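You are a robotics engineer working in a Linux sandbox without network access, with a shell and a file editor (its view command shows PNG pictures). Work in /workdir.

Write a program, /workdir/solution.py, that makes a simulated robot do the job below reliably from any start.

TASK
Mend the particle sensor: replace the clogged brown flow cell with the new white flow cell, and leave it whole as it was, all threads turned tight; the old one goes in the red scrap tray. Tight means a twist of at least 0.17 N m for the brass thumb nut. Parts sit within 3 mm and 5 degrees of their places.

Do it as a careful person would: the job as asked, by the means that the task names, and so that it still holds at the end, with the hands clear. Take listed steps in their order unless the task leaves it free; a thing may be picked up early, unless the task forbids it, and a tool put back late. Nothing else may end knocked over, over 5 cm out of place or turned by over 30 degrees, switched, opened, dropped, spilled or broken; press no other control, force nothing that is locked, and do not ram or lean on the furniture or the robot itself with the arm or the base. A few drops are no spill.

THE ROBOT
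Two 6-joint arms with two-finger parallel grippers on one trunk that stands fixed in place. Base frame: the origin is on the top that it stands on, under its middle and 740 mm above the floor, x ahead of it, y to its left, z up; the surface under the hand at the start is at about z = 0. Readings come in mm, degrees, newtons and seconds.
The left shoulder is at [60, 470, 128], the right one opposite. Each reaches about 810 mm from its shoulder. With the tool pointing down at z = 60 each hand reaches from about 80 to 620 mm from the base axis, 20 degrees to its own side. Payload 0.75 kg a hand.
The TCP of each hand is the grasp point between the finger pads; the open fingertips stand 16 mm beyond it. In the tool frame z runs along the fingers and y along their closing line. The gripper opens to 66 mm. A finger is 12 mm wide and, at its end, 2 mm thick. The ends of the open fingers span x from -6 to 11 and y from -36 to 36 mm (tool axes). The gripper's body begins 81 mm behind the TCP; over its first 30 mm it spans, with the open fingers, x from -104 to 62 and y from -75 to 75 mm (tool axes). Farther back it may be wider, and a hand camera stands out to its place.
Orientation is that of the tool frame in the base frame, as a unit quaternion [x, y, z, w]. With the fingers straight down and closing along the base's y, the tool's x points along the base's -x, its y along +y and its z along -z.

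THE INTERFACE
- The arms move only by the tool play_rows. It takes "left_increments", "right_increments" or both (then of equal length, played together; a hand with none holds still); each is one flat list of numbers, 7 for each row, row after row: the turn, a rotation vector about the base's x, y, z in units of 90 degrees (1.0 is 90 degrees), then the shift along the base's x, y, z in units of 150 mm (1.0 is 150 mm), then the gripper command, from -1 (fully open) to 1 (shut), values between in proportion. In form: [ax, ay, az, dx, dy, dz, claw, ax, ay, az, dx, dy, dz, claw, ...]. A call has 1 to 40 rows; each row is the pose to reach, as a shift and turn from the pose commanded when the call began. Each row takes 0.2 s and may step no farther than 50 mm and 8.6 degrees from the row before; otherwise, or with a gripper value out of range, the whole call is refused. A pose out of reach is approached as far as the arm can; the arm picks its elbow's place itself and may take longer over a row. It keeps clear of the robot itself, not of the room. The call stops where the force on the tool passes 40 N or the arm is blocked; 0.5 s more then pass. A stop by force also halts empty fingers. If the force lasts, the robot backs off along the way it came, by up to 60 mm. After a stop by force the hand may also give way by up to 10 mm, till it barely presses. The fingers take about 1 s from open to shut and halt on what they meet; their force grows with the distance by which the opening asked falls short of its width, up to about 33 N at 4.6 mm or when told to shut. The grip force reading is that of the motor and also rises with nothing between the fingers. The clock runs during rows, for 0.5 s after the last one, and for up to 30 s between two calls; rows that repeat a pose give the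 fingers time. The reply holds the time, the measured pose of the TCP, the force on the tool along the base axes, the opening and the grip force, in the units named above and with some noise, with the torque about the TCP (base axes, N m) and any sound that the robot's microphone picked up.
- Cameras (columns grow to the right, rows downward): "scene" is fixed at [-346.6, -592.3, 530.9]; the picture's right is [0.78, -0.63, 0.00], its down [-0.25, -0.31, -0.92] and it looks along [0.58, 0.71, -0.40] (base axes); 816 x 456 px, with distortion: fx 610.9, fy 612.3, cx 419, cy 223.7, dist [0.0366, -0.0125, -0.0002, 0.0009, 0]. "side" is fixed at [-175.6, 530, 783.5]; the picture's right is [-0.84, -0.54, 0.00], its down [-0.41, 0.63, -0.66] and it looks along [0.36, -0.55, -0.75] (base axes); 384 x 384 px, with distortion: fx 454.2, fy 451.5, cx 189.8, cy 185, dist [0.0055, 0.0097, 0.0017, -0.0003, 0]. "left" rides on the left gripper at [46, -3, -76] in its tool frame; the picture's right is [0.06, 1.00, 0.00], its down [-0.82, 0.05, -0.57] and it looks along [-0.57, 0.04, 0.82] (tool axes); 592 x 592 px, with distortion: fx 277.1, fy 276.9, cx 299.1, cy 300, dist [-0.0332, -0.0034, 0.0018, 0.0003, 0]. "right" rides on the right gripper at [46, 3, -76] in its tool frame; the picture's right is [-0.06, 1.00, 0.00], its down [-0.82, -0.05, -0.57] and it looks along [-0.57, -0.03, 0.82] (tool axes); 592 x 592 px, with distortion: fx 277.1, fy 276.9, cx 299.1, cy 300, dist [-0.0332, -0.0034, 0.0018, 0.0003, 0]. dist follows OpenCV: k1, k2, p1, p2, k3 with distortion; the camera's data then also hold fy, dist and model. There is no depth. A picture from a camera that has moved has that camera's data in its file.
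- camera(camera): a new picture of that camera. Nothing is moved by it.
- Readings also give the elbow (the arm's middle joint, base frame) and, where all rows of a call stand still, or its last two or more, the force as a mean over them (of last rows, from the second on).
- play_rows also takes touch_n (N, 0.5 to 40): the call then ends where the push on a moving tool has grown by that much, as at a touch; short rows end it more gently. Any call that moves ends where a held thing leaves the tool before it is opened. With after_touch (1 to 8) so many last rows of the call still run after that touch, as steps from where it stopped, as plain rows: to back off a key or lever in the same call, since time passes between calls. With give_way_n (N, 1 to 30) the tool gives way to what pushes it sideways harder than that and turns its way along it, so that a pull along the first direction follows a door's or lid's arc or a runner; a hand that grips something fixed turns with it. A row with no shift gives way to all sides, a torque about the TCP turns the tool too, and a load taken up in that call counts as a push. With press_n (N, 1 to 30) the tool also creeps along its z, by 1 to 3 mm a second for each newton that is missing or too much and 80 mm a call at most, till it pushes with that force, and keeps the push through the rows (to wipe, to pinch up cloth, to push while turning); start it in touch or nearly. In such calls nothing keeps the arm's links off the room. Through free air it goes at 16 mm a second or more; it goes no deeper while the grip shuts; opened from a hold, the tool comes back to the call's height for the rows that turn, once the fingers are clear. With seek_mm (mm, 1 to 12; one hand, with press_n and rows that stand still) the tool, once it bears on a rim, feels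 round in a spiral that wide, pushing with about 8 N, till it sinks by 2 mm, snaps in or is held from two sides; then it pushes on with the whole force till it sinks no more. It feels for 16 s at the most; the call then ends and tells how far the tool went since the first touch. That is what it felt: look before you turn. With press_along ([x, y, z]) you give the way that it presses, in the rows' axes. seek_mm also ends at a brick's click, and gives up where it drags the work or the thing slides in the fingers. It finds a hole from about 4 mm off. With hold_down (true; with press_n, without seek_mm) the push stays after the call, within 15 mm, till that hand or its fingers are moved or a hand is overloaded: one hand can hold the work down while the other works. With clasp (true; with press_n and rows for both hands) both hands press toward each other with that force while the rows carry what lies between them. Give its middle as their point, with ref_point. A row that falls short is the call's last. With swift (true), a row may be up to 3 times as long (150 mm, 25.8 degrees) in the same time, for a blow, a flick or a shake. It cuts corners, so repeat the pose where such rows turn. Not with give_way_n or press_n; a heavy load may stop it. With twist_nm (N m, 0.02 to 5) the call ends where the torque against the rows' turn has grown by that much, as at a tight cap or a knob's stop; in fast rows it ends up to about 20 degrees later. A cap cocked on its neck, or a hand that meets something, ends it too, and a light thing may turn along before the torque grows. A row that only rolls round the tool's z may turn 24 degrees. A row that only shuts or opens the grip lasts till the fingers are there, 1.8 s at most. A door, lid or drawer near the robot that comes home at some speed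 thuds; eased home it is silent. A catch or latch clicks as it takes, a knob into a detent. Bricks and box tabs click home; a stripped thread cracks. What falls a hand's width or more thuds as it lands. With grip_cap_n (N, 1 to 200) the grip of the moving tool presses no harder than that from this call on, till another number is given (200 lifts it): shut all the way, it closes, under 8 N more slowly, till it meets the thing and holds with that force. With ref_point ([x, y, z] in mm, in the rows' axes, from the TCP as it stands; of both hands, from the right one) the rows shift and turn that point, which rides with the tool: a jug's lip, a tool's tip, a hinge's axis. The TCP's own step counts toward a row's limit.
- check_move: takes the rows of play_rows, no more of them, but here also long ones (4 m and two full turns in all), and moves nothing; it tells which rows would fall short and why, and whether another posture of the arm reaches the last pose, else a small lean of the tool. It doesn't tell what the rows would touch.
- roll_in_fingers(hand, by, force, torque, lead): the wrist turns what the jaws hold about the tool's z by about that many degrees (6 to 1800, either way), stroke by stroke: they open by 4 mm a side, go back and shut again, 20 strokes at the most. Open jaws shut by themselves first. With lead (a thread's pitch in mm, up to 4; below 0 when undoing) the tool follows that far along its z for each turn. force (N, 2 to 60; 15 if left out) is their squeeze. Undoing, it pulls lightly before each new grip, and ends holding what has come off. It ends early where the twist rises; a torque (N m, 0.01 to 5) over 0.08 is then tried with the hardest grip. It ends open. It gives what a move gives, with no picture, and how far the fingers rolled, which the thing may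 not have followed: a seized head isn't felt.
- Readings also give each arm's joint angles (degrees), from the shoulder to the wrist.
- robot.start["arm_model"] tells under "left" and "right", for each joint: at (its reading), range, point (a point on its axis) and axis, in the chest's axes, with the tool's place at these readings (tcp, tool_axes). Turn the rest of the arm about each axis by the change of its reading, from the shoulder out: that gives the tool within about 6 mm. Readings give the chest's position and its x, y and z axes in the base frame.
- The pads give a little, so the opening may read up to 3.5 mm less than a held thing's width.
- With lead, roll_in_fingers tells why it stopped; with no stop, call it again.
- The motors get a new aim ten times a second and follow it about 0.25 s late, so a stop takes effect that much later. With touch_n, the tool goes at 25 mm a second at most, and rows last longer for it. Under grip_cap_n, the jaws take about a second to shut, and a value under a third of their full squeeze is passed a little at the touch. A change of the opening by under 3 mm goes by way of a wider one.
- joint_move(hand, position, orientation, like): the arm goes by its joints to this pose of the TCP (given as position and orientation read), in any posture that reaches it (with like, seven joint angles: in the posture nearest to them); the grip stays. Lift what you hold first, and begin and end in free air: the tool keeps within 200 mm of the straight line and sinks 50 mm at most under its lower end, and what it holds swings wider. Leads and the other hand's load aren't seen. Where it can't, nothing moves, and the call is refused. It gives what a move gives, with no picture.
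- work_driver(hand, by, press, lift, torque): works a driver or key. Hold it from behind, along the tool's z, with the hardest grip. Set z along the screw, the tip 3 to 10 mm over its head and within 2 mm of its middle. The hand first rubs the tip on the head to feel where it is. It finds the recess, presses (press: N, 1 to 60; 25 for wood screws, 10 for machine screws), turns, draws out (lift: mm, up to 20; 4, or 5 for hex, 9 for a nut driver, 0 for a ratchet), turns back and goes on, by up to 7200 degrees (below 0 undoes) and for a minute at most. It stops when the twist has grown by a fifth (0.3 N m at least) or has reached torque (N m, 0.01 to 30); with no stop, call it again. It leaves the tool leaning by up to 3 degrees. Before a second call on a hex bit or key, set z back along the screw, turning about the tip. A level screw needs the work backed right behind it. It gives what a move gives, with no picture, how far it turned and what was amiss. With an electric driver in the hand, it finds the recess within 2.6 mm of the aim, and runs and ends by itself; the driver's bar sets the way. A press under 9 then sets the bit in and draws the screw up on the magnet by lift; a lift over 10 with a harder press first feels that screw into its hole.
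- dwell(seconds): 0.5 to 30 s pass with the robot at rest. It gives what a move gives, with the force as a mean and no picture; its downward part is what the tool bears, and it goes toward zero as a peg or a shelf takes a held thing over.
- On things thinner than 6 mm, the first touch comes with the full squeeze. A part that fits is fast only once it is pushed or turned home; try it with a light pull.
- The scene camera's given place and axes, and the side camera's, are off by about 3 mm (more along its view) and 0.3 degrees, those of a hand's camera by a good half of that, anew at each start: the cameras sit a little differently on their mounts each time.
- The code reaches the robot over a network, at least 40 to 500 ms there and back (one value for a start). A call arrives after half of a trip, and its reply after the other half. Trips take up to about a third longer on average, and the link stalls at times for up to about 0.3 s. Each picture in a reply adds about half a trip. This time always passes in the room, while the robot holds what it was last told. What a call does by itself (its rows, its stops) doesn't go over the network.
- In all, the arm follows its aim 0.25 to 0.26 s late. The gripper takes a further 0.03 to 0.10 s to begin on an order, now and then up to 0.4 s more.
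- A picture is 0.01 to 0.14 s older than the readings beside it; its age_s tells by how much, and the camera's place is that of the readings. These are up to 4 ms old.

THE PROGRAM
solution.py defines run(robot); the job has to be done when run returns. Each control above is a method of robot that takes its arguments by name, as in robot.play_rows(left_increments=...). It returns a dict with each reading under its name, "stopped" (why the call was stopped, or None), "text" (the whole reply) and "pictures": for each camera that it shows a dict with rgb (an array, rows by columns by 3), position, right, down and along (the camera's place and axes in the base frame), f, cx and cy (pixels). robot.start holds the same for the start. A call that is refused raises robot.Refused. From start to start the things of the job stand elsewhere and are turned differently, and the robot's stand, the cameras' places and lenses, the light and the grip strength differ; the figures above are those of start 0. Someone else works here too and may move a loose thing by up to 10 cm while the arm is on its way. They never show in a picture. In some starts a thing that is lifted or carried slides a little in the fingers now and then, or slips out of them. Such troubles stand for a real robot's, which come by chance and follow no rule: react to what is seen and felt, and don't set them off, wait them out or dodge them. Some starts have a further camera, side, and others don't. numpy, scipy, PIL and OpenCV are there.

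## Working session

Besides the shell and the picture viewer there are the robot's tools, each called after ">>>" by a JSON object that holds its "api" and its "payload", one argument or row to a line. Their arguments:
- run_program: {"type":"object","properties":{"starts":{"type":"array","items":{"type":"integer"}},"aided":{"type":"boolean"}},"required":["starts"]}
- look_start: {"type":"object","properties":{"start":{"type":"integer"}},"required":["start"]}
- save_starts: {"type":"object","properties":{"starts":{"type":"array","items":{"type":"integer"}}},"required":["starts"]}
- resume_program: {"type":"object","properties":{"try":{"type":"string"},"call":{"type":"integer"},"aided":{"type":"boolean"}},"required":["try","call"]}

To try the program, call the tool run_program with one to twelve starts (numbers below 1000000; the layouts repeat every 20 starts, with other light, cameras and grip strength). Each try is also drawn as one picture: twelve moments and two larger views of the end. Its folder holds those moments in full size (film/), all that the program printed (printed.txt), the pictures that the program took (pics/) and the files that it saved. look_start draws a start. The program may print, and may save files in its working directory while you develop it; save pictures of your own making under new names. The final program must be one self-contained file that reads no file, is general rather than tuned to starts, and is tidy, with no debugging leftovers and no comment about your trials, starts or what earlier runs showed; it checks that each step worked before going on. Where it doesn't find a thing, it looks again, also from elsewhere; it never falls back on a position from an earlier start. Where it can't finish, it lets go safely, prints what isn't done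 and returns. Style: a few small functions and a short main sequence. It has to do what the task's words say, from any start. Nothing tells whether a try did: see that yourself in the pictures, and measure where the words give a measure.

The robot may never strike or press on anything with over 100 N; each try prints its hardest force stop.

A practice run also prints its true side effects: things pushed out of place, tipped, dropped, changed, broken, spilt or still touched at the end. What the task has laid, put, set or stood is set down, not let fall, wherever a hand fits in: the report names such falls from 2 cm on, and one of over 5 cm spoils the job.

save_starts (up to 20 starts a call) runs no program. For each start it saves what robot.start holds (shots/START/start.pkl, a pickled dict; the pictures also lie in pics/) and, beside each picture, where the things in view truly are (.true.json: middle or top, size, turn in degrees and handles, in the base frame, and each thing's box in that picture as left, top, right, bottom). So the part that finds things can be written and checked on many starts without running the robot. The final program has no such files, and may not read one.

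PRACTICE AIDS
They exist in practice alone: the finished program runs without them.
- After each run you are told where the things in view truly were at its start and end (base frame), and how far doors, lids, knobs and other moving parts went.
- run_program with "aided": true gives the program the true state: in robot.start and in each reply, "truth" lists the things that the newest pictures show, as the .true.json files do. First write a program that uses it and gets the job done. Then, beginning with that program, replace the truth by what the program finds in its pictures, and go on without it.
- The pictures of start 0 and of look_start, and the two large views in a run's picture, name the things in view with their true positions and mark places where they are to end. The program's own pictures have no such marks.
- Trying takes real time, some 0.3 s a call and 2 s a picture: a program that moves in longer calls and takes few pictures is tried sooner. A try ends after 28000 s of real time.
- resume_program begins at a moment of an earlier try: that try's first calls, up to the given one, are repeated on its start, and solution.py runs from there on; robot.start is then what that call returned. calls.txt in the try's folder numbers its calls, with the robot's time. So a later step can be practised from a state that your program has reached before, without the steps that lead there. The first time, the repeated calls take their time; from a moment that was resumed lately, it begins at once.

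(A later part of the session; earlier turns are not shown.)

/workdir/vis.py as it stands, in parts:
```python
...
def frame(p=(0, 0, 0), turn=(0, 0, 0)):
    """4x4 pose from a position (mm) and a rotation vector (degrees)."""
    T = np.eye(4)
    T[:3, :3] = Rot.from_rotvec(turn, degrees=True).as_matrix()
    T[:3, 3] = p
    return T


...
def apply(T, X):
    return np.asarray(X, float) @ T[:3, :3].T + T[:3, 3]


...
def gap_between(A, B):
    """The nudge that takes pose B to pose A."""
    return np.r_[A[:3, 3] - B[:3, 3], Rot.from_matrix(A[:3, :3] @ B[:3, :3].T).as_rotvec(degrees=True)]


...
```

View /workdir/v/m.png

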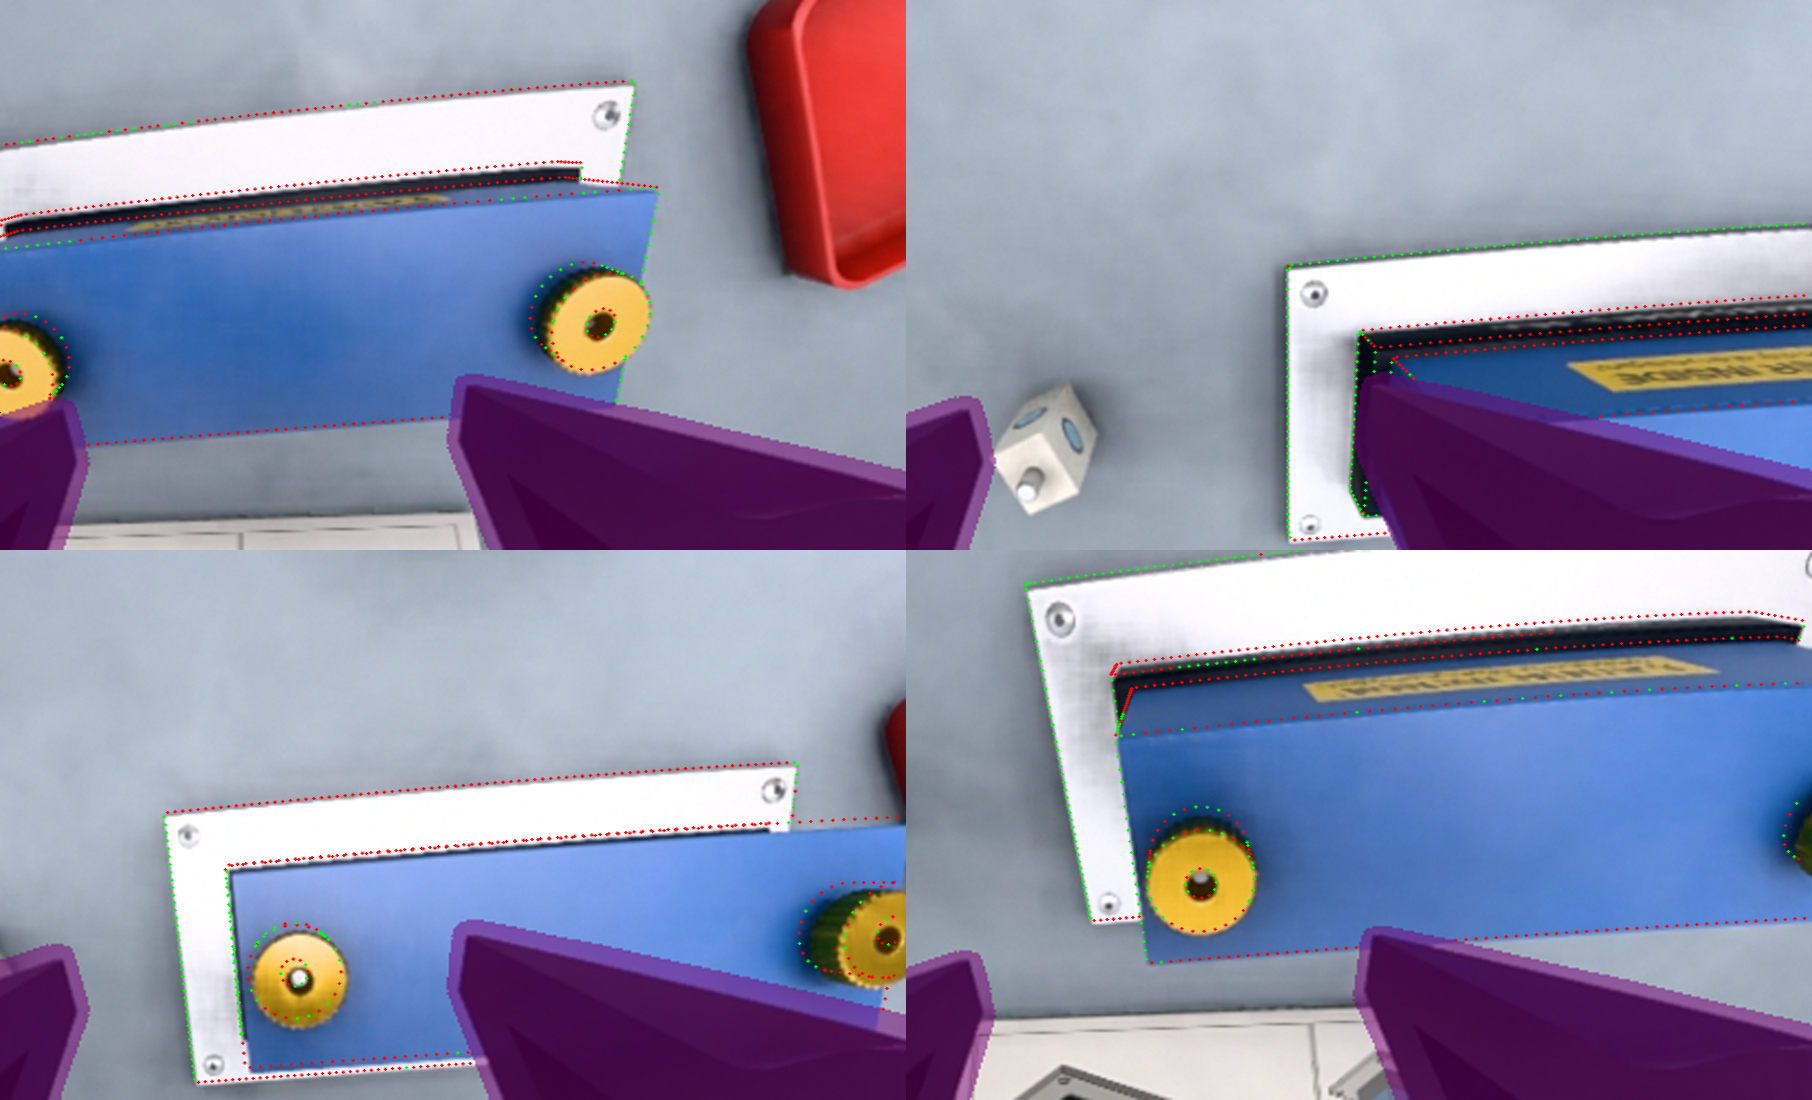

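```bash
cd /workdir; cat > kin.py <<'EOF'
from vis import *
USED = [0, 1, 3, 4, 5, 6]


class Chain:
    """Kinematics of one arm, from the model that the robot hands over."""

    def __init__(self, model, chest):
        self.at = np.array(model["at"])[USED]
        self.points = np.array(model["point"])[USED] + chest
        self.axes = np.array(model["axis"])[USED]
        self.axes /= np.linalg.norm(self.axes, axis=1, keepdims=True)
        self.limits = np.array(model["range"])[USED]
        self.home = frame(np.array(model["tcp"]) + chest)
        self.home[:3, :3] = Rot.from_matrix(np.array(model["tool_axes"]).T).as_matrix()

    def solve(self, q):
        """Tool pose, Jacobian (per degree) and joint places at the angles q."""
        turns = Rot.from_rotvec(self.axes * (q - self.at)[:, None], degrees=True).as_matrix()
        T, axes, points = np.eye(4), np.zeros((6, 3)), np.zeros((6, 3))
        for i in range(6):
            axes[i], points[i] = T[:3, :3] @ self.axes[i], apply(T, self.points[i])
            step = np.eye(4)
            step[:3, :3], step[:3, 3] = turns[i], self.points[i] - turns[i] @ self.points[i]
            T = T @ step
        T = T @ self.home
        return T, np.r_[np.radians(np.cross(axes, T[:3, 3] - points).T), axes.T], points

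    def pose(self, q):
        return self.solve(q)[0]

    def angles(self, T, q):
        """Joint angles near q that give the pose T, or None."""
        for _ in range(30):
            now, J, _ = self.solve(q)
            miss = gap_between(T, now)
            if np.abs(miss).max() < 0.01:
                return q if ((q > self.limits[:, 0]) & (q < self.limits[:, 1])).all() else None
            step = np.linalg.solve(J.T @ J + 1e-4 * np.eye(6), J.T @ miss)
            q = q + step / max(1, np.abs(step).max() / 15)
        return None

    def load(self, q):
        """Gravity's pull on each joint, in N m, for rough link masses."""
        T, J, points = self.solve(q)
        weights = [(1, (points[1] + points[2]) / 2, 0.8), (2, (points[2] + points[4]) / 2, 0.7),
                   (5, apply(T, [-10, 0, -115]), 0.75)]
        out = np.zeros(6)
        for last, place, kg in weights:
            arm = np.cross(place - points[:last + 1], [0, 0, -9.81e-3 * kg])
            out[:last + 1] += (arm * J[3:, :last + 1].T).sum(1)
        return out


def read_pose(reply, hand):
    T = frame(reply[hand + "_position"])
    T[:3, :3] = Rot.from_quat(reply[hand + "_orientation"]).as_matrix()
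    return T


def read_angles(chain, reply, hand):
    """The joint readings, sharpened by the finer reading of the tool's place."""
    q = np.array(reply[hand + "_joint angles"], float)[USED]
    T, J, _ = chain.solve(q)
    w = 1 / np.array([0.1] * 3 + [0.06] * 3) ** 2
    return q + np.linalg.solve(J.T @ (J * w[:, None]) + np.eye(6) / 0.04 ** 2,
                               J.T @ (w * gap_between(read_pose(reply, hand), T)))
EOF
cat > t3.py <<'EOF'
from t1 import *
from kin import *
s=pickle.load(open('shots/0/start.pkl','rb'))
C={h:Chain(s['arm_model'][h],np.array([0,0,128.])) for h in ('left','right')}
for h in C:
    c=C[h];e=[];rows=[]
    prev=None
    for l in L:
        if l['h']!=h or l['tag']=='pic': continue
        q0=np.array(l['r'][h+'_joint angles'])[USED]
        q=read_angles(c,l['r'],h)
        e.append(gap_between(read_pose(l['r'],h),c.pose(q0)))
        Tc=frame(l['cmd'][0]);Tc[:3,:3]=Rot.from_quat(l['cmd'][1]).as_matrix()
        qc=c.angles(Tc,q)
        J=c.solve(q)[1]
        tau=np.degrees(J[:3].T@np.array(l['r'][h+'_ft_force']))/1000+J[3:].T@np.array(l['r'][h+'_wrist_torque'])
        if prev is not None: rows.append((l['tag'],q,qc-q,q-prev,c.load(q),tau))
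        prev=q
    print(h,np.mean(e,0),np.std(e,0))
    import matplotlib
EOF
sed -i '/import matplotlib/d' t3.py
cat >> t3.py <<'EOF'
    for j in range(6):
        A=np.array([[1,r[4][j],np.sign(r[3][j]),np.sign(r[3][j])*abs(r[4][j])] for r in rows if abs(r[3][j])>0.12]);b=np.array([r[2][j] for r in rows if abs(r[3][j])>0.12])
        if j not in (1,2,4): A=A[:,[0,2]]
        x=np.linalg.lstsq(A,b,rcond=None)[0]
        A2=np.array([[1,r[4][j],r[5][j]] for r in rows]);b2=np.array([r[2][j] for r in rows]); x2=np.linalg.lstsq(A2,b2,rcond=None)[0]
        print(j,len(b),np.round(x,3),'res',np.std(b-A@x).round(3),' by torque',np.round(x2,3),np.std(b2-A2@x2).round(3))
    for r in rows[7:34]: print(r[0],'e',r[2],'dq',r[3],'g',r[4][[1,2,4]],'tau',r[5])
EOF
python3 t3.py
```

```text
left [ 0.09  0.05 -0.04  0.03 -0.03  0.04] [0.24 0.2  0.28 0.07 0.06 0.06]
0 15 [-0.04  0.15] res 0.161  by torque [-0.06  0.    0.07] 0.175
1 18 [ 0.52 -0.25  0.58  0.05] res 0.24  by torque [-0.37 -0.08  0.3 ] 0.635
2 21 [-2.38  0.58  7.72 -2.25] res 0.337  by torque [ 0.79 -0.4  -0.26] 0.309
3 7 [0.02 0.17] res 0.159  by torque [ 0.17 -1.86 -0.23] 0.085
4 21 [0.07 0.12 0.11 2.31] res 0.25  by torque [ 0.11 -1.34  0.1 ] 0.231
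5 23 [-0.04  0.21] res 0.206  by torque [ -0.1  -17.89  -1.02] 0.246
go e [-0.14 -0.26 -0.49  0.1   0.12 -0.19] dq [-0.01 -0.03  0.06  0.02 -0.17 -0.  ] g [2.21 3.23 0.05] tau [-0.07 -0.26 -0.59 -0.08  0.02  0.01]
go e [ 0.2   0.14 -1.5   0.05  0.4   0.32] dq [ 37.26  48.67 -38.45   0.07  -9.92  37.08] g [6.67 3.25 0.01] tau [0.1  0.26 1.67 0.04 1.28 0.03]
go e [ 0.11 -0.38 -0.85  0.05  0.17  0.44] dq [ 0.09  0.52 -0.63 -0.    0.2  29.89] g [ 6.67  3.21 -0.03] tau [ 0.13  1.16  2.41  0.09  1.46 -0.02]
go e [ 0.08 -0.42 -0.77  0.05  0.14  0.23] dq [ 0.03  0.04 -0.08 -0.01  0.01 30.21] g [ 6.64  3.17 -0.06] tau [ 0.29 -0.01  0.69  0.14  0.64 -0.01]
go e [ 0.07 -0.49 -0.63  0.03  0.09 -0.49] dq [  0.01   0.06  -0.14   0.03   0.07 -29.28] g [ 6.68  3.21 -0.03] tau [-0.36  1.3   2.5  -0.08  1.46  0.01]
go e [ 0.02 -0.59 -0.36  0.07 -0.13 -0.46] dq [  0.05   0.11  -0.27  -0.04   0.24 -30.03] g [6.72 3.24 0.01] tau [-0.39 -0.19  0.44 -0.09  0.48 -0.02]
go e [-0.   -0.6  -0.59  0.03  0.23 -0.08] dq [  0.02   0.01   0.22   0.03  -0.33 -30.38] g [6.76 3.28 0.04] tau [ 0.02 -0.58 -1.46 -0.03 -0.89  0.01]
go e [-0.02 -0.6  -0.64  0.04  0.19 -0.27] dq [  0.02   0.01   0.04  -0.03   0.05 -29.81] g [6.78 3.3  0.06] tau [ 0.3  -0.67 -1.22  0.05 -0.61  0.  ]
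go e [-0.01 -0.61 -0.66  0.02  0.15  0.41] dq [-0.01 -0.    0.03  0.04  0.03 29.32] g [6.76 3.28 0.04] tau [ 0.24 -0.26 -0.14  0.13  0.04  0.01]
go e [-0.01 -0.63 -0.64  0.06  0.13  0.01] dq [ 0.01  0.02 -0.01 -0.03  0.   30.4 ] g [6.73 3.24 0.01] tau [ 0.18  0.29  0.65  0.08  0.39 -0.04]
go e [ 0.   -1.97  0.44  0.09 -0.44 -0.1 ] dq [ -2.81 -12.1   29.21  -0.03 -16.29  -2.7 ] g [5.61 3.11 0.  ] tau [-0.5   0.04 -1.92 -0.18 -1.29  0.03]
go e [-0.01 -1.65 -0.98  0.04  0.36 -0.09] dq [  0.01  -2.29 -13.14   0.04  15.74  -0.  ] g [ 5.53  3.24 -0.  ] tau [ 0.03  1.2   0.79  0.06 -0.2   0.01]
go e [ 0.05 -1.07 -0.08  0.1  -0.34 -0.08] dq [  3.06 -15.2   31.25  -0.05 -16.83   3.09] g [4.  3.1 0. ] tau [ 0.07 -0.35 -1.79  0.01 -0.8  -0.04]
go e [-0.17  0.17 -1.19  0.06  0.16 -0.22] dq [-12.06   3.36  -8.3    0.03   4.31 -12.13] g [4.41 3.19 0.02] tau [0.07 0.37 1.64 0.13 0.76 0.05]
go e [ 0.08  0.19 -1.39  0.18  0.45  0.07] dq [  2.49  14.45 -18.05  13.42  10.03   1.54] g [ 5.68  3.16 -0.05] tau [ 0.64  0.29  1.83 -0.05  1.07  0.  ]
go e [ 0.16 -1.54  0.05 -0.33 -0.31  0.24] dq [ 10.95  -4.04   6.05 -22.9   -9.83  13.48] g [5.38 3.21 0.02] tau [ 0.29  0.3  -1.21  0.09 -0.94  0.01]
go e [-0.08 -0.07 -1.26 -0.01  0.57  0.22] dq [ -2.32  10.43 -15.47   5.21  20.7   -4.49] g [ 6.14  3.08 -0.14] tau [0.17 0.53 1.89 0.05 1.02 0.  ]
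go e [-0.19 -1.68  0.18  0.47 -0.48 -0.36] dq [ -4.53 -17.35  25.4    9.89 -35.08  -5.79] g [4.85 3.31 0.16] tau [-0.35 -0.29 -1.92 -0.13 -1.08 -0.04]
go e [ 0.25 -0.26 -0.9  -0.09  0.24  0.02] dq [  2.16   7.45 -12.08  -5.46  17.45   4.17] g [5.43 3.21 0.01] tau [-0.13  0.43  1.8   0.04  0.98  0.01]
go e [ 0.07 -1.48  0.18  0.12  0.06  0.24] dq [ 4.64 -6.32  3.87  9.48  5.31  3.63] g [ 4.84  3.2  -0.02] tau [-0.18 -0.23 -1.87  0.   -1.37 -0.01]
go e [-0.25 -0.67 -0.41 -0.03 -0.04 -0.15] dq [ -0.44  28.89 -35.39  -9.55   3.84   0.26] g [7.25 3.24 0.01] tau [-0.24  0.89  2.59 -0.07  1.92 -0.01]
go e [-0.05 -2.28  0.33 -0.04 -0.28 -0.17] dq [-1.12 -5.55 11.28  0.01 -4.63 -0.9 ] g [ 6.83  3.22 -0.  ] tau [ 0.17 -0.12 -2.05  0.11 -1.62 -0.  ]
go e [-0.11 -1.98 -0.26 -0.01  0.08 -0.11] dq [-0.97 -6.49 10.44 -0.03 -4.01 -1.1 ] g [ 6.3   3.19 -0.  ] tau [ 0.31 -0.27 -2.45  0.2  -1.7   0.03]
go e [ 0.03 -0.13 -1.51 -0.03  0.59  0.23] dq [ 0.89  4.34 -8.6   0.02  3.15  0.69] g [6.68 3.23 0.01] tau [0.   0.92 2.59 0.07 1.6  0.01]
go e [-0.71 -1.16  0.1   0.03  0.56 -0.68] dq [-32.06 -52.41  35.53  -0.07  16.35 -31.88] g [1.88 3.22 0.05] tau [ 0.04  0.09 -1.16  0.06 -0.95  0.01]
right [ 0.14 -0.1   0.02 -0.02 -0.03 -0.01] [0.24 0.19 0.29 0.07 0.06 0.05]
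0 34 [0.01 0.17] res 0.11  by torque [ 0.05  0.   -0.12] 0.157
1 36 [ 0.01 -0.16  0.01  0.12] res 0.147  by torque [-0.68 -0.01  0.16] 0.49
2 76 [ 2.62 -0.99 -1.94  0.71] res 0.223  by torque [-3.75  1.01 -0.22] 0.236
3 7 [0.05 0.23] res 0.123  by torque [ 0.14 -2.55 -0.02] 0.047
4 61 [ 0.09 -2.31  0.22 -3.45] res 0.169  by torque [ 0.04 -0.49  0.09] 0.205
5 37 [-0.08  0.16] res 0.173  by torque [-0.15 -9.63 -1.69] 0.168
go e [ 0.16 -0.13 -1.32  0.04  0.46  0.41] dq [ 23.2   51.57 -40.7    0.01 -10.75  23.09] g [6.69 3.25 0.01] tau [-0.2   0.46  1.68 -0.06  1.19 -0.  ]
go e [ 0.16 -0.56 -0.56  0.01 -0.09  0.04] dq [  0.     0.44  -0.78   0.02   0.58 -29.62] g [6.75 3.28 0.04] tau [-0.04  0.58  1.65 -0.07  1.08 -0.01]
go e [ 0.17 -0.57 -0.51 -0.03 -0.07 -0.05] dq [ -0.     0.02  -0.07   0.02   0.   -29.91] g [6.77 3.29 0.06] tau [ 0.22  0.11  0.75  0.12  0.58 -0.01]
go e [ 0.16 -0.6  -0.47 -0.03 -0.08  0.24] dq [ 0.    0.01 -0.02  0.02 -0.01 29.71] g [6.76 3.28 0.04] tau [-0.31  0.27  0.84 -0.15  0.59 -0.03]
go e [ 0.15 -0.64 -0.39 -0.01 -0.13  0.41] dq [ 0.01  0.03 -0.05 -0.    0.02 29.83] g [6.73 3.24 0.01] tau [-0.44  0.2   0.7  -0.17  0.51  0.01]
go e [ 0.16 -0.7  -0.54 -0.06  0.12  0.33] dq [-0.01  0.04  0.17  0.05 -0.28 30.07] g [ 6.69  3.21 -0.03] tau [-0.29 -0.55 -0.78 -0.15 -0.34 -0.01]
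go e [ 0.15 -0.71 -0.53 -0.05  0.12  0.35] dq [ 0.02  0.    0.01 -0.02 -0.02 29.99] g [ 6.66  3.17 -0.06] tau [-0.03  0.43  1.13 -0.02  0.7   0.  ]
go e [ 0.15 -0.7  -0.53 -0.07  0.13 -0.16] dq [ -0.01   0.    -0.02   0.03   0.01 -29.49] g [ 6.69  3.21 -0.03] tau [ 0.01  0.5   1.24 -0.    0.75  0.02]
go e [ 0.14 -0.7  -0.53 -0.05  0.12 -0.26] dq [  0.     0.01  -0.03  -0.01   0.05 -29.91] g [6.73 3.24 0.01] tau [-0.32 -0.17 -0.04 -0.17  0.02 -0.04]
go e [-0.01 -1.87  0.09 -0.02 -0.09 -0.1 ] dq [ -2.65 -12.26  29.67  -0.03 -16.64  -2.97] g [5.6  3.11 0.  ] tau [ 0.25  0.21 -1.72  0.18 -1.29  0.06]
go e [-0.02 -1.61 -0.82 -0.03  0.2  -0.1 ] dq [  0.01  -2.24 -13.65   0.02  16.25   0.01] g [ 5.53  3.24 -0.  ] tau [-0.06  1.14  0.48 -0.02 -0.39  0.04]
go e [-0.   -1.02 -0.28 -0.05 -0.16 -0.19] dq [  3.09 -15.19  31.6    0.02 -17.18   3.19] g [3.99 3.1  0.  ] tau [ 0.13 -0.03 -1.41  0.04 -0.8  -0.04]
go e [-0.42  0.05 -1.13 -0.05  0.27 -0.65] dq [-11.84   3.54  -8.57  -0.01   4.39 -11.81] g [4.42 3.19 0.02] tau [-0.08  0.33  1.62 -0.04  0.8  -0.  ]
go e [-0.02 -0.15 -0.99  0.4   0.15 -0.01] dq [  2.34  14.66 -18.39  13.09  10.44   1.2 ] g [ 5.71  3.15 -0.05] tau [ 0.47  0.45  1.92 -0.09  1.07  0.01]
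go e [-0.07 -1.51 -0.04 -0.12 -0.13 -0.17] dq [ 11.07  -4.42   6.54 -22.9  -10.31  13.8 ] g [5.38 3.21 0.02] tau [ 0.64  0.18 -1.79  0.21 -1.31 -0.01]
go e [-0.34 -1.19 -0.29  0.46  0.02 -0.44] dq [ -6.92  -7.38  10.31  15.31 -14.7  -10.6 ] g [4.81 3.31 0.16] tau [-0.3  -0.08 -1.58 -0.11 -0.95 -0.01]
go e [ 0.27 -0.44 -0.65 -0.24  0.06  0.12] dq [  4.02  18.21 -26.48  -9.68  36.08   5.81] g [ 6.17  3.08 -0.14] tau [-0.45  0.22  1.62 -0.06  1.03  0.01]
go e [-0.1  -1.52 -0.19  0.09 -0.21  0.01] dq [ -1.67  -9.    13.23   4.03 -17.68  -1.7 ] g [5.53 3.2  0.  ] tau [-0.01  0.14 -1.68  0.06 -1.24 -0.  ]
go e [ 0.2  -1.35 -0.38  0.15  0.12  0.18] dq [ 4.17 -7.72  5.14  9.63  4.8   3.68] g [ 4.82  3.19 -0.03] tau [-0.42  0.25 -1.49 -0.17 -1.33  0.01]
go e [-0.32  0.09 -1.88 -0.17  0.79 -0.18] dq [ -0.24  28.25 -34.48  -9.37   3.07   0.23] g [7.2  3.25 0.01] tau [-0.02  0.53  2.02  0.03  1.55 -0.01]
go e [-0.12 -1.64 -0.76 -0.12  0.2  -0.37] dq [-1.11 -5.42 10.9  -0.05 -4.27 -0.72] g [ 6.78  3.22 -0.  ] tau [ 0.24 -0.07 -2.15  0.16 -1.71  0.03]
go e [-0.08 -1.48 -0.73 -0.13  0.14 -0.31] dq [-1.08 -6.35  9.81  0.01 -3.59 -1.1 ] g [ 6.26  3.19 -0.  ] tau [ 0.19 -0.02 -1.81  0.13 -1.34  0.01]
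go e [ 0.27 -0.05 -1.6  -0.17  0.68  0.1 ] dq [ 0.68  4.76 -8.97  0.03  3.11  0.63] g [6.68 3.23 0.01] tau [ 0.02  0.47  1.98  0.01  1.33 -0.02]
go e [-0.07 -0.49 -0.37 -0.09  0.25 -0.28] dq [-32.45 -52.99  35.9   -0.09  16.75 -32.4 ] g [1.81 3.22 0.05] tau [ 0.26  0.   -1.15  0.28 -0.8   0.01]
go e [ 0.04 -0.23 -0.32 -0.03 -0.6  -0.09] dq [ 31.28  44.79 -25.92  -0.04 -18.35  31.18] g [6.01 3.22 0.01] tau [-0.26  0.46  1.61 -0.12  1.    0.  ]
step0 e [-0.09 -0.28 -0.33 -0.04 -0.57 -0.21] dq [ 0.01  0.11 -0.08  0.   -0.    0.  ] g [6.02 3.22 0.01] tau [0.07 0.57 1.66 0.1  1.03 0.03]
step0 e [-0.22 -0.24 -0.39 -0.04 -0.55 -0.33] dq [ 0.    0.02 -0.04  0.    0.01  0.  ] g [6.02 3.22 0.01] tau [ 0.42  0.49  1.4   0.21  0.92 -0.01]
```

```bash
cd /workdir; cat >> t3.py <<'EOF'
print()
for r in rows[33::2]: print(r[0],'q',r[1][[0,1,2,4]],'e',r[2][[0,1,2,4,5]],'dq',r[3][[0,1,2,4,5]],'tau',r[5][[0,1,2,4]])
EOF
python3 t3.py | tail -64
```

```text
step0 e [-0.09 -0.28 -0.33 -0.04 -0.57 -0.21] dq [ 0.01  0.11 -0.08  0.   -0.    0.  ] g [6.02 3.22 0.01] tau [0.07 0.57 1.66 0.1  1.03 0.03]
step0 e [-0.22 -0.24 -0.39 -0.04 -0.55 -0.33] dq [ 0.    0.02 -0.04  0.    0.01  0.  ] g [6.02 3.22 0.01] tau [ 0.42  0.49  1.4   0.21  0.92 -0.01]

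step0 q [72.53 19.05 77.9  84.23] e [-0.22 -0.24 -0.39 -0.55 -0.33] dq [ 0.    0.02 -0.04  0.01  0.  ] tau [0.42 0.49 1.4  0.92]
step0 q [72.26 19.12 77.92 84.01] e [-0.19 -0.18 -0.59 -0.27 -0.39] dq [-0.13  0.07  0.02 -0.01 -0.11] tau [-0.14  0.13  0.98  0.76]
step0 q [72.03 19.21 77.88 83.98] e [-0.19 -0.15 -0.74 -0.17 -0.31] dq [-0.12  0.01  0.01 -0.   -0.11] tau [ 0.02 -0.26  0.59  0.72]
step0 q [71.75 19.46 77.8  83.94] e [-0.15 -0.27 -0.86 -0.05 -0.26] dq [-0.16  0.22 -0.02 -0.07 -0.19] tau [0.43 0.18 1.52 1.16]
step0 q [71.56 19.58 77.59 83.92] e [-0.21 -0.26 -0.85  0.03 -0.37] dq [-0.01  0.08 -0.03 -0.01 -0.01] tau [0.06 0.65 2.02 1.25]
step0 q [71.57 19.61 77.53 83.93] e [ 0.02 -0.42 -0.59 -0.05 -0.14] dq [ 0.   -0.   -0.01 -0.    0.  ] tau [ 0.07 -0.11  1.02  0.79]
step0 q [71.57 19.66 77.43 83.96] e [ 0.27 -0.59 -0.3  -0.15  0.11] dq [ 0.    0.   -0.02 -0.03  0.  ] tau [-0.17 -0.05  0.53  0.51]
step0 q [71.82 19.68 77.47 83.8 ] e [ 0.26 -0.74 -0.15 -0.05  0.03] dq [ 0.14 -0.02  0.05 -0.13  0.18] tau [-0.42 -0.33 -1.   -0.52]
step0 q [72.06 19.68 77.51 83.81] e [ 0.26 -0.87  0.   -0.13  0.06] dq [ 0.05  0.01  0.   -0.    0.02] tau [-0.06 -0.45 -0.53 -0.17]
step0 q [72.35 19.69 77.84 83.8 ] e [ 0.21 -1.   -0.14 -0.18  0.  ] dq [ 0.2   0.01  0.13 -0.02  0.2 ] tau [-0.13 -0.16 -1.18 -0.74]
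step0 q [72.43 19.67 78.11 83.71] e [ 0.37 -1.1  -0.23 -0.15  0.11] dq [ 0.06 -0.    0.22 -0.06  0.05] tau [ 0.1  -0.44 -1.61 -0.95]
step0 q [72.76 19.62 78.22 83.65] e [ 0.28 -1.17 -0.16 -0.15 -0.02] dq [ 0.15 -0.05  0.07 -0.02  0.22] tau [ 0.16 -0.55 -1.52 -0.82]
step0 q [72.93 19.62 78.21 83.61] e [ 0.36 -1.28  0.03 -0.17  0.14] dq [ 0.01 -0.    0.    0.    0.  ] tau [ 0.24 -0.23 -1.44 -0.93]
step0 q [73.26 19.61 78.74 83.33] e [ 0.27 -1.39 -0.33  0.05  0.07] dq [ 0.09 -0.    0.21 -0.1   0.03] tau [ 0.56 -0.26 -1.69 -1.1 ]
step0 q [73.47 19.56 78.89 83.29] e [ 0.31 -1.45 -0.31  0.03  0.12] dq [-0.   -0.02  0.01  0.01 -0.  ] tau [ 0.23 -0.3  -1.69 -1.07]
step0 q [73.5  19.51 78.91 83.29] e [ 0.03 -1.29 -0.5   0.09 -0.21] dq [ 0.01 -0.01 -0.    0.01  0.  ] tau [-0.02  0.41 -0.65 -0.73]
step0 q [73.44 19.48 78.91 83.31] e [-0.15 -1.15 -0.67  0.13 -0.26] dq [-0.05 -0.02 -0.01  0.01 -0.19] tau [-0.13  0.49  0.3  -0.03]
step0 q [73.19 19.47 78.83 83.33] e [-0.14 -1.01 -0.77  0.17 -0.29] dq [-0.13 -0.02 -0.08  0.02 -0.11] tau [0.48 0.84 1.18 0.42]
step0 q [72.87 19.46 78.5  83.42] e [-0.07 -0.88 -0.62  0.14 -0.26] dq [-0.12 -0.01 -0.17  0.04 -0.11] tau [0.01 0.47 1.18 0.55]
step0 q [72.64 19.41 78.5  83.41] e [-0.08 -0.72 -0.81  0.21 -0.3 ] dq [-0.14 -0.01 -0.01 -0.03 -0.11] tau [0.13 0.36 0.49 0.12]
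step1 q [72.67 19.47 78.05 83.57] e [-0.04 -0.39 -0.93  0.26 -0.23] dq [-0.    0.04 -0.19  0.04  0.  ] tau [0.06 0.57 1.74 0.98]
step1 q [72.65 19.59 77.68 83.69] e [ 0.06 -0.12 -1.17  0.34 -0.15] dq [ 0.    0.01 -0.1   0.09  0.  ] tau [-0.07  0.83  2.04  1.09]
step1 q [72.66 20.2  76.72 84.1 ] e [ 0.12 -0.33 -0.8   0.13 -0.08] dq [ 0.01  0.37 -0.69  0.4   0.  ] tau [0.04 0.69 1.85 0.99]
step1 q [72.68 20.59 76.22 84.2 ] e [ 0.18 -0.33 -0.9   0.24 -0.01] dq [ 0.01  0.32 -0.39  0.09  0.  ] tau [0.07 0.52 1.85 1.09]
step1 q [72.67 20.91 75.58 84.47] e [ 0.27 -0.26 -0.87  0.18  0.07] dq [ 0.03  0.19 -0.36  0.16  0.01] tau [0.68 0.33 1.82 1.18]
step1 q [72.68 20.92 75.57 84.47] e [ 0.18 -0.66 -0.26 -0.02 -0.01] dq [-0.   -0.02  0.04 -0.03  0.  ] tau [ 0.2  -0.27 -0.09  0.08]
step1 q [72.65 20.93 76.09 84.29] e [ 0.14 -1.07 -0.17 -0.05 -0.14] dq [-0.01  0.02  0.39 -0.12  0.06] tau [ 0.18 -0.25 -1.07 -0.63]
step1 q [72.71 20.93 76.78 84.07] e [ 0.   -1.46 -0.26 -0.05 -0.24] dq [ 0.04  0.02  0.45 -0.15  0.01] tau [-0.12  0.06 -1.2  -0.88]
step1 q [72.69 20.89 77.29 83.81] e [-0.05 -1.81 -0.18  0.01 -0.3 ] dq [-0.01  0.03  0.21 -0.11 -0.  ] tau [ 0.16 -0.2  -2.09 -1.42]
step1 q [72.69 20.59 77.72 83.73] e [-0.13 -1.89 -0.02 -0.11 -0.38] dq [ 0.01 -0.12  0.09  0.01  0.  ] tau [ 0.29 -0.17 -1.87 -1.33]
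step1 q [72.69 19.98 78.5  83.52] e [-0.2  -1.68 -0.22 -0.1  -0.46] dq [-0.   -0.39  0.62 -0.17  0.  ] tau [ 0.19  0.31 -1.3  -1.09]
step1 q [72.62 19.54 79.13 83.3 ] e [-0.21 -1.61 -0.27 -0.06 -0.44] dq [ 0.   -0.14  0.23 -0.1   0.  ] tau [ 0.26  0.23 -1.6  -1.28]
step1 q [72.56 19.25 79.57 83.07] e [-0.23 -1.71 -0.14 -0.03 -0.43] dq [-0.01 -0.04  0.11 -0.11 -0.  ] tau [-0.06 -0.02 -1.74 -1.24]
step1 q [72.4  18.97 80.16 82.89] e [-0.15 -1.81 -0.16 -0.04 -0.32] dq [-0.11 -0.12  0.15 -0.03 -0.1 ] tau [ 0.22 -0.02 -1.91 -1.37]
step1 q [72.29 18.51 80.76 82.69] e [-0.12 -1.73 -0.2  -0.02 -0.3 ] dq [-0.12 -0.15  0.14 -0.05 -0.1 ] tau [-0.1  -0.04 -2.16 -1.54]
step1 q [72.27 18.48 80.77 82.69] e [-0.02 -1.32 -0.77  0.17 -0.22] dq [-0.   -0.02  0.   -0.02 -0.  ] tau [ 0.06  0.64  0.17 -0.2 ]
step1 q [72.31 18.43 80.62 82.71] e [ 0.02 -0.89 -1.19  0.33 -0.15] dq [ 0.03 -0.02 -0.12 -0.    0.01] tau [0.25 0.62 1.09 0.46]
step1 q [72.28 18.43 79.72 83.02] e [ 0.12 -0.51 -0.86  0.22 -0.17] dq [ 0.01  0.03 -0.29  0.11  0.04] tau [-0.26  0.63  1.81  0.98]
step1 q [72.29 18.58 79.11 83.21] e [ 0.19 -0.27 -0.82  0.22 -0.09] dq [ 0.01  0.1  -0.38  0.13  0.04] tau [-0.31  0.47  1.6   0.89]
step1 q [72.29 18.98 78.52 83.44] e [ 0.27 -0.29 -0.82  0.18 -0.02] dq [-0.02  0.17 -0.37  0.23 -0.  ] tau [0.21 0.64 1.71 0.88]
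step2 q [72.38 19.   78.34 83.74] e [ 0.18 -0.35 -0.96  0.24 -0.08] dq [ 0.02 -0.   -0.09  0.21 -0.03] tau [-0.06  0.75  1.61  0.78]
step2 q [72.39 19.04 78.   84.11] e [ 0.17 -0.43 -0.93  0.24 -0.08] dq [ 0.02  0.02 -0.21  0.11  0.01] tau [-0.47  0.5   1.31  0.65]
step2 q [72.37 19.04 77.62 84.52] e [ 0.19 -0.47 -0.89  0.19 -0.07] dq [-0.02  0.01 -0.36  0.33 -0.01] tau [0.01 0.31 1.1  0.61]
step2 q [72.39 19.06 77.39 84.81] e [ 0.17 -0.53 -0.98  0.27 -0.08] dq [ 0.01  0.04 -0.21  0.21  0.  ] tau [-0.18  0.54  1.58  0.87]
step2 q [72.4  19.07 77.11 85.11] e [ 0.16 -0.57 -1.03  0.33 -0.08] dq [ 0.01 -0.01 -0.22  0.27  0.  ] tau [-0.16  0.67  1.48  0.71]
step2 q [72.39 19.06 77.08 85.11] e [ 0.17 -0.53 -0.67 -0.03 -0.08] dq [-0.   -0.01 -0.    0.    0.  ] tau [-0.36  0.14  0.83  0.62]
step2 q [72.41 19.09 77.04 84.94] e [ 0.15 -0.53 -0.31 -0.23 -0.09] dq [ 0.01 -0.    0.02 -0.18  0.  ] tau [-0.07  0.22  0.51  0.38]
step2 q [72.42 19.09 77.07 84.58] e [ 0.14 -0.48 -0.01 -0.24 -0.09] dq [ 0.01 -0.02  0.03 -0.25  0.  ] tau [-0.13 -0.83 -0.79 -0.1 ]
step2 q [72.45 19.09 77.4  84.29] e [ 0.11 -0.45 -0.02 -0.3  -0.2 ] dq [ 0.04  0.02  0.   -0.05  0.01] tau [-0.02 -0.34 -0.13  0.16]
step2 q [72.46 19.12 77.93 83.71] e [ 0.1  -0.43 -0.23 -0.08 -0.21] dq [ 0.02  0.    0.12 -0.2   0.01] tau [-0.04 -0.47 -0.81 -0.28]
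step2 q [72.45 19.13 78.12 83.5 ] e [ 0.11 -0.39 -0.11 -0.23 -0.17] dq [ 0.01  0.01  0.02  0.   -0.03] tau [ 0.11 -0.72 -1.03 -0.35]
step2 q [72.47 19.13 78.42 83.13] e [ 0.09 -0.34 -0.1  -0.23 -0.18] dq [ 0.01  0.01  0.23 -0.15  0.  ] tau [-0.01 -0.91 -0.93 -0.16]
step2 q [72.46 19.17 78.61 82.83] e [ 0.11 -0.33  0.02 -0.29 -0.17] dq [-0.02  0.03  0.14 -0.15 -0.  ] tau [-0.23 -0.84 -0.83 -0.12]
step2 q [72.47 19.28 78.8  82.42] e [ 0.09 -0.38  0.13 -0.24 -0.18] dq [ 0.01  0.11  0.1  -0.21  0.  ] tau [ 0.14 -0.41 -0.2   0.15]
step2 q [72.48 19.29 79.43 81.92] e [ 0.08 -0.34 -0.2  -0.09 -0.18] dq [ 0.02  0.01  0.33 -0.3   0.01] tau [-0.16 -0.71 -0.72 -0.11]
step2 q [72.47 19.31 79.52 81.91] e [ 0.09 -0.42 -0.58  0.28 -0.18] dq [-0.    0.01  0.02  0.03 -0.  ] tau [ 0.19 -0.06  0.59  0.38]
step2 q [72.49 19.34 79.51 82.28] e [ 0.07 -0.5  -0.88  0.27 -0.18] dq [ 0.    0.01 -0.03  0.16  0.  ] tau [-0.24  0.51  1.23  0.61]
step2 q [72.49 19.35 79.   82.79] e [ 0.07 -0.56 -0.68  0.11 -0.18] dq [-0.02  0.03 -0.4   0.3  -0.01] tau [0.12 0.22 1.58 1.03]
step2 q [72.49 19.38 78.9  82.92] e [ 0.07 -0.64 -0.89  0.34 -0.18] dq [ 0.   -0.   -0.01 -0.    0.  ] tau [-0.23  0.58  1.34  0.67]
step2 q [72.5  19.37 78.72 83.31] e [ 0.06 -0.68 -1.02  0.31 -0.19] dq [-0.01  0.01 -0.13  0.24 -0.  ] tau [-0.11  0.66  1.4   0.64]
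dwell q [72.49 19.38 78.48 83.39] e [ 0.07 -0.69 -0.78  0.23 -0.18] dq [-0.    0.02 -0.16  0.07 -0.  ] tau [0.14 0.5  0.94 0.42]
```

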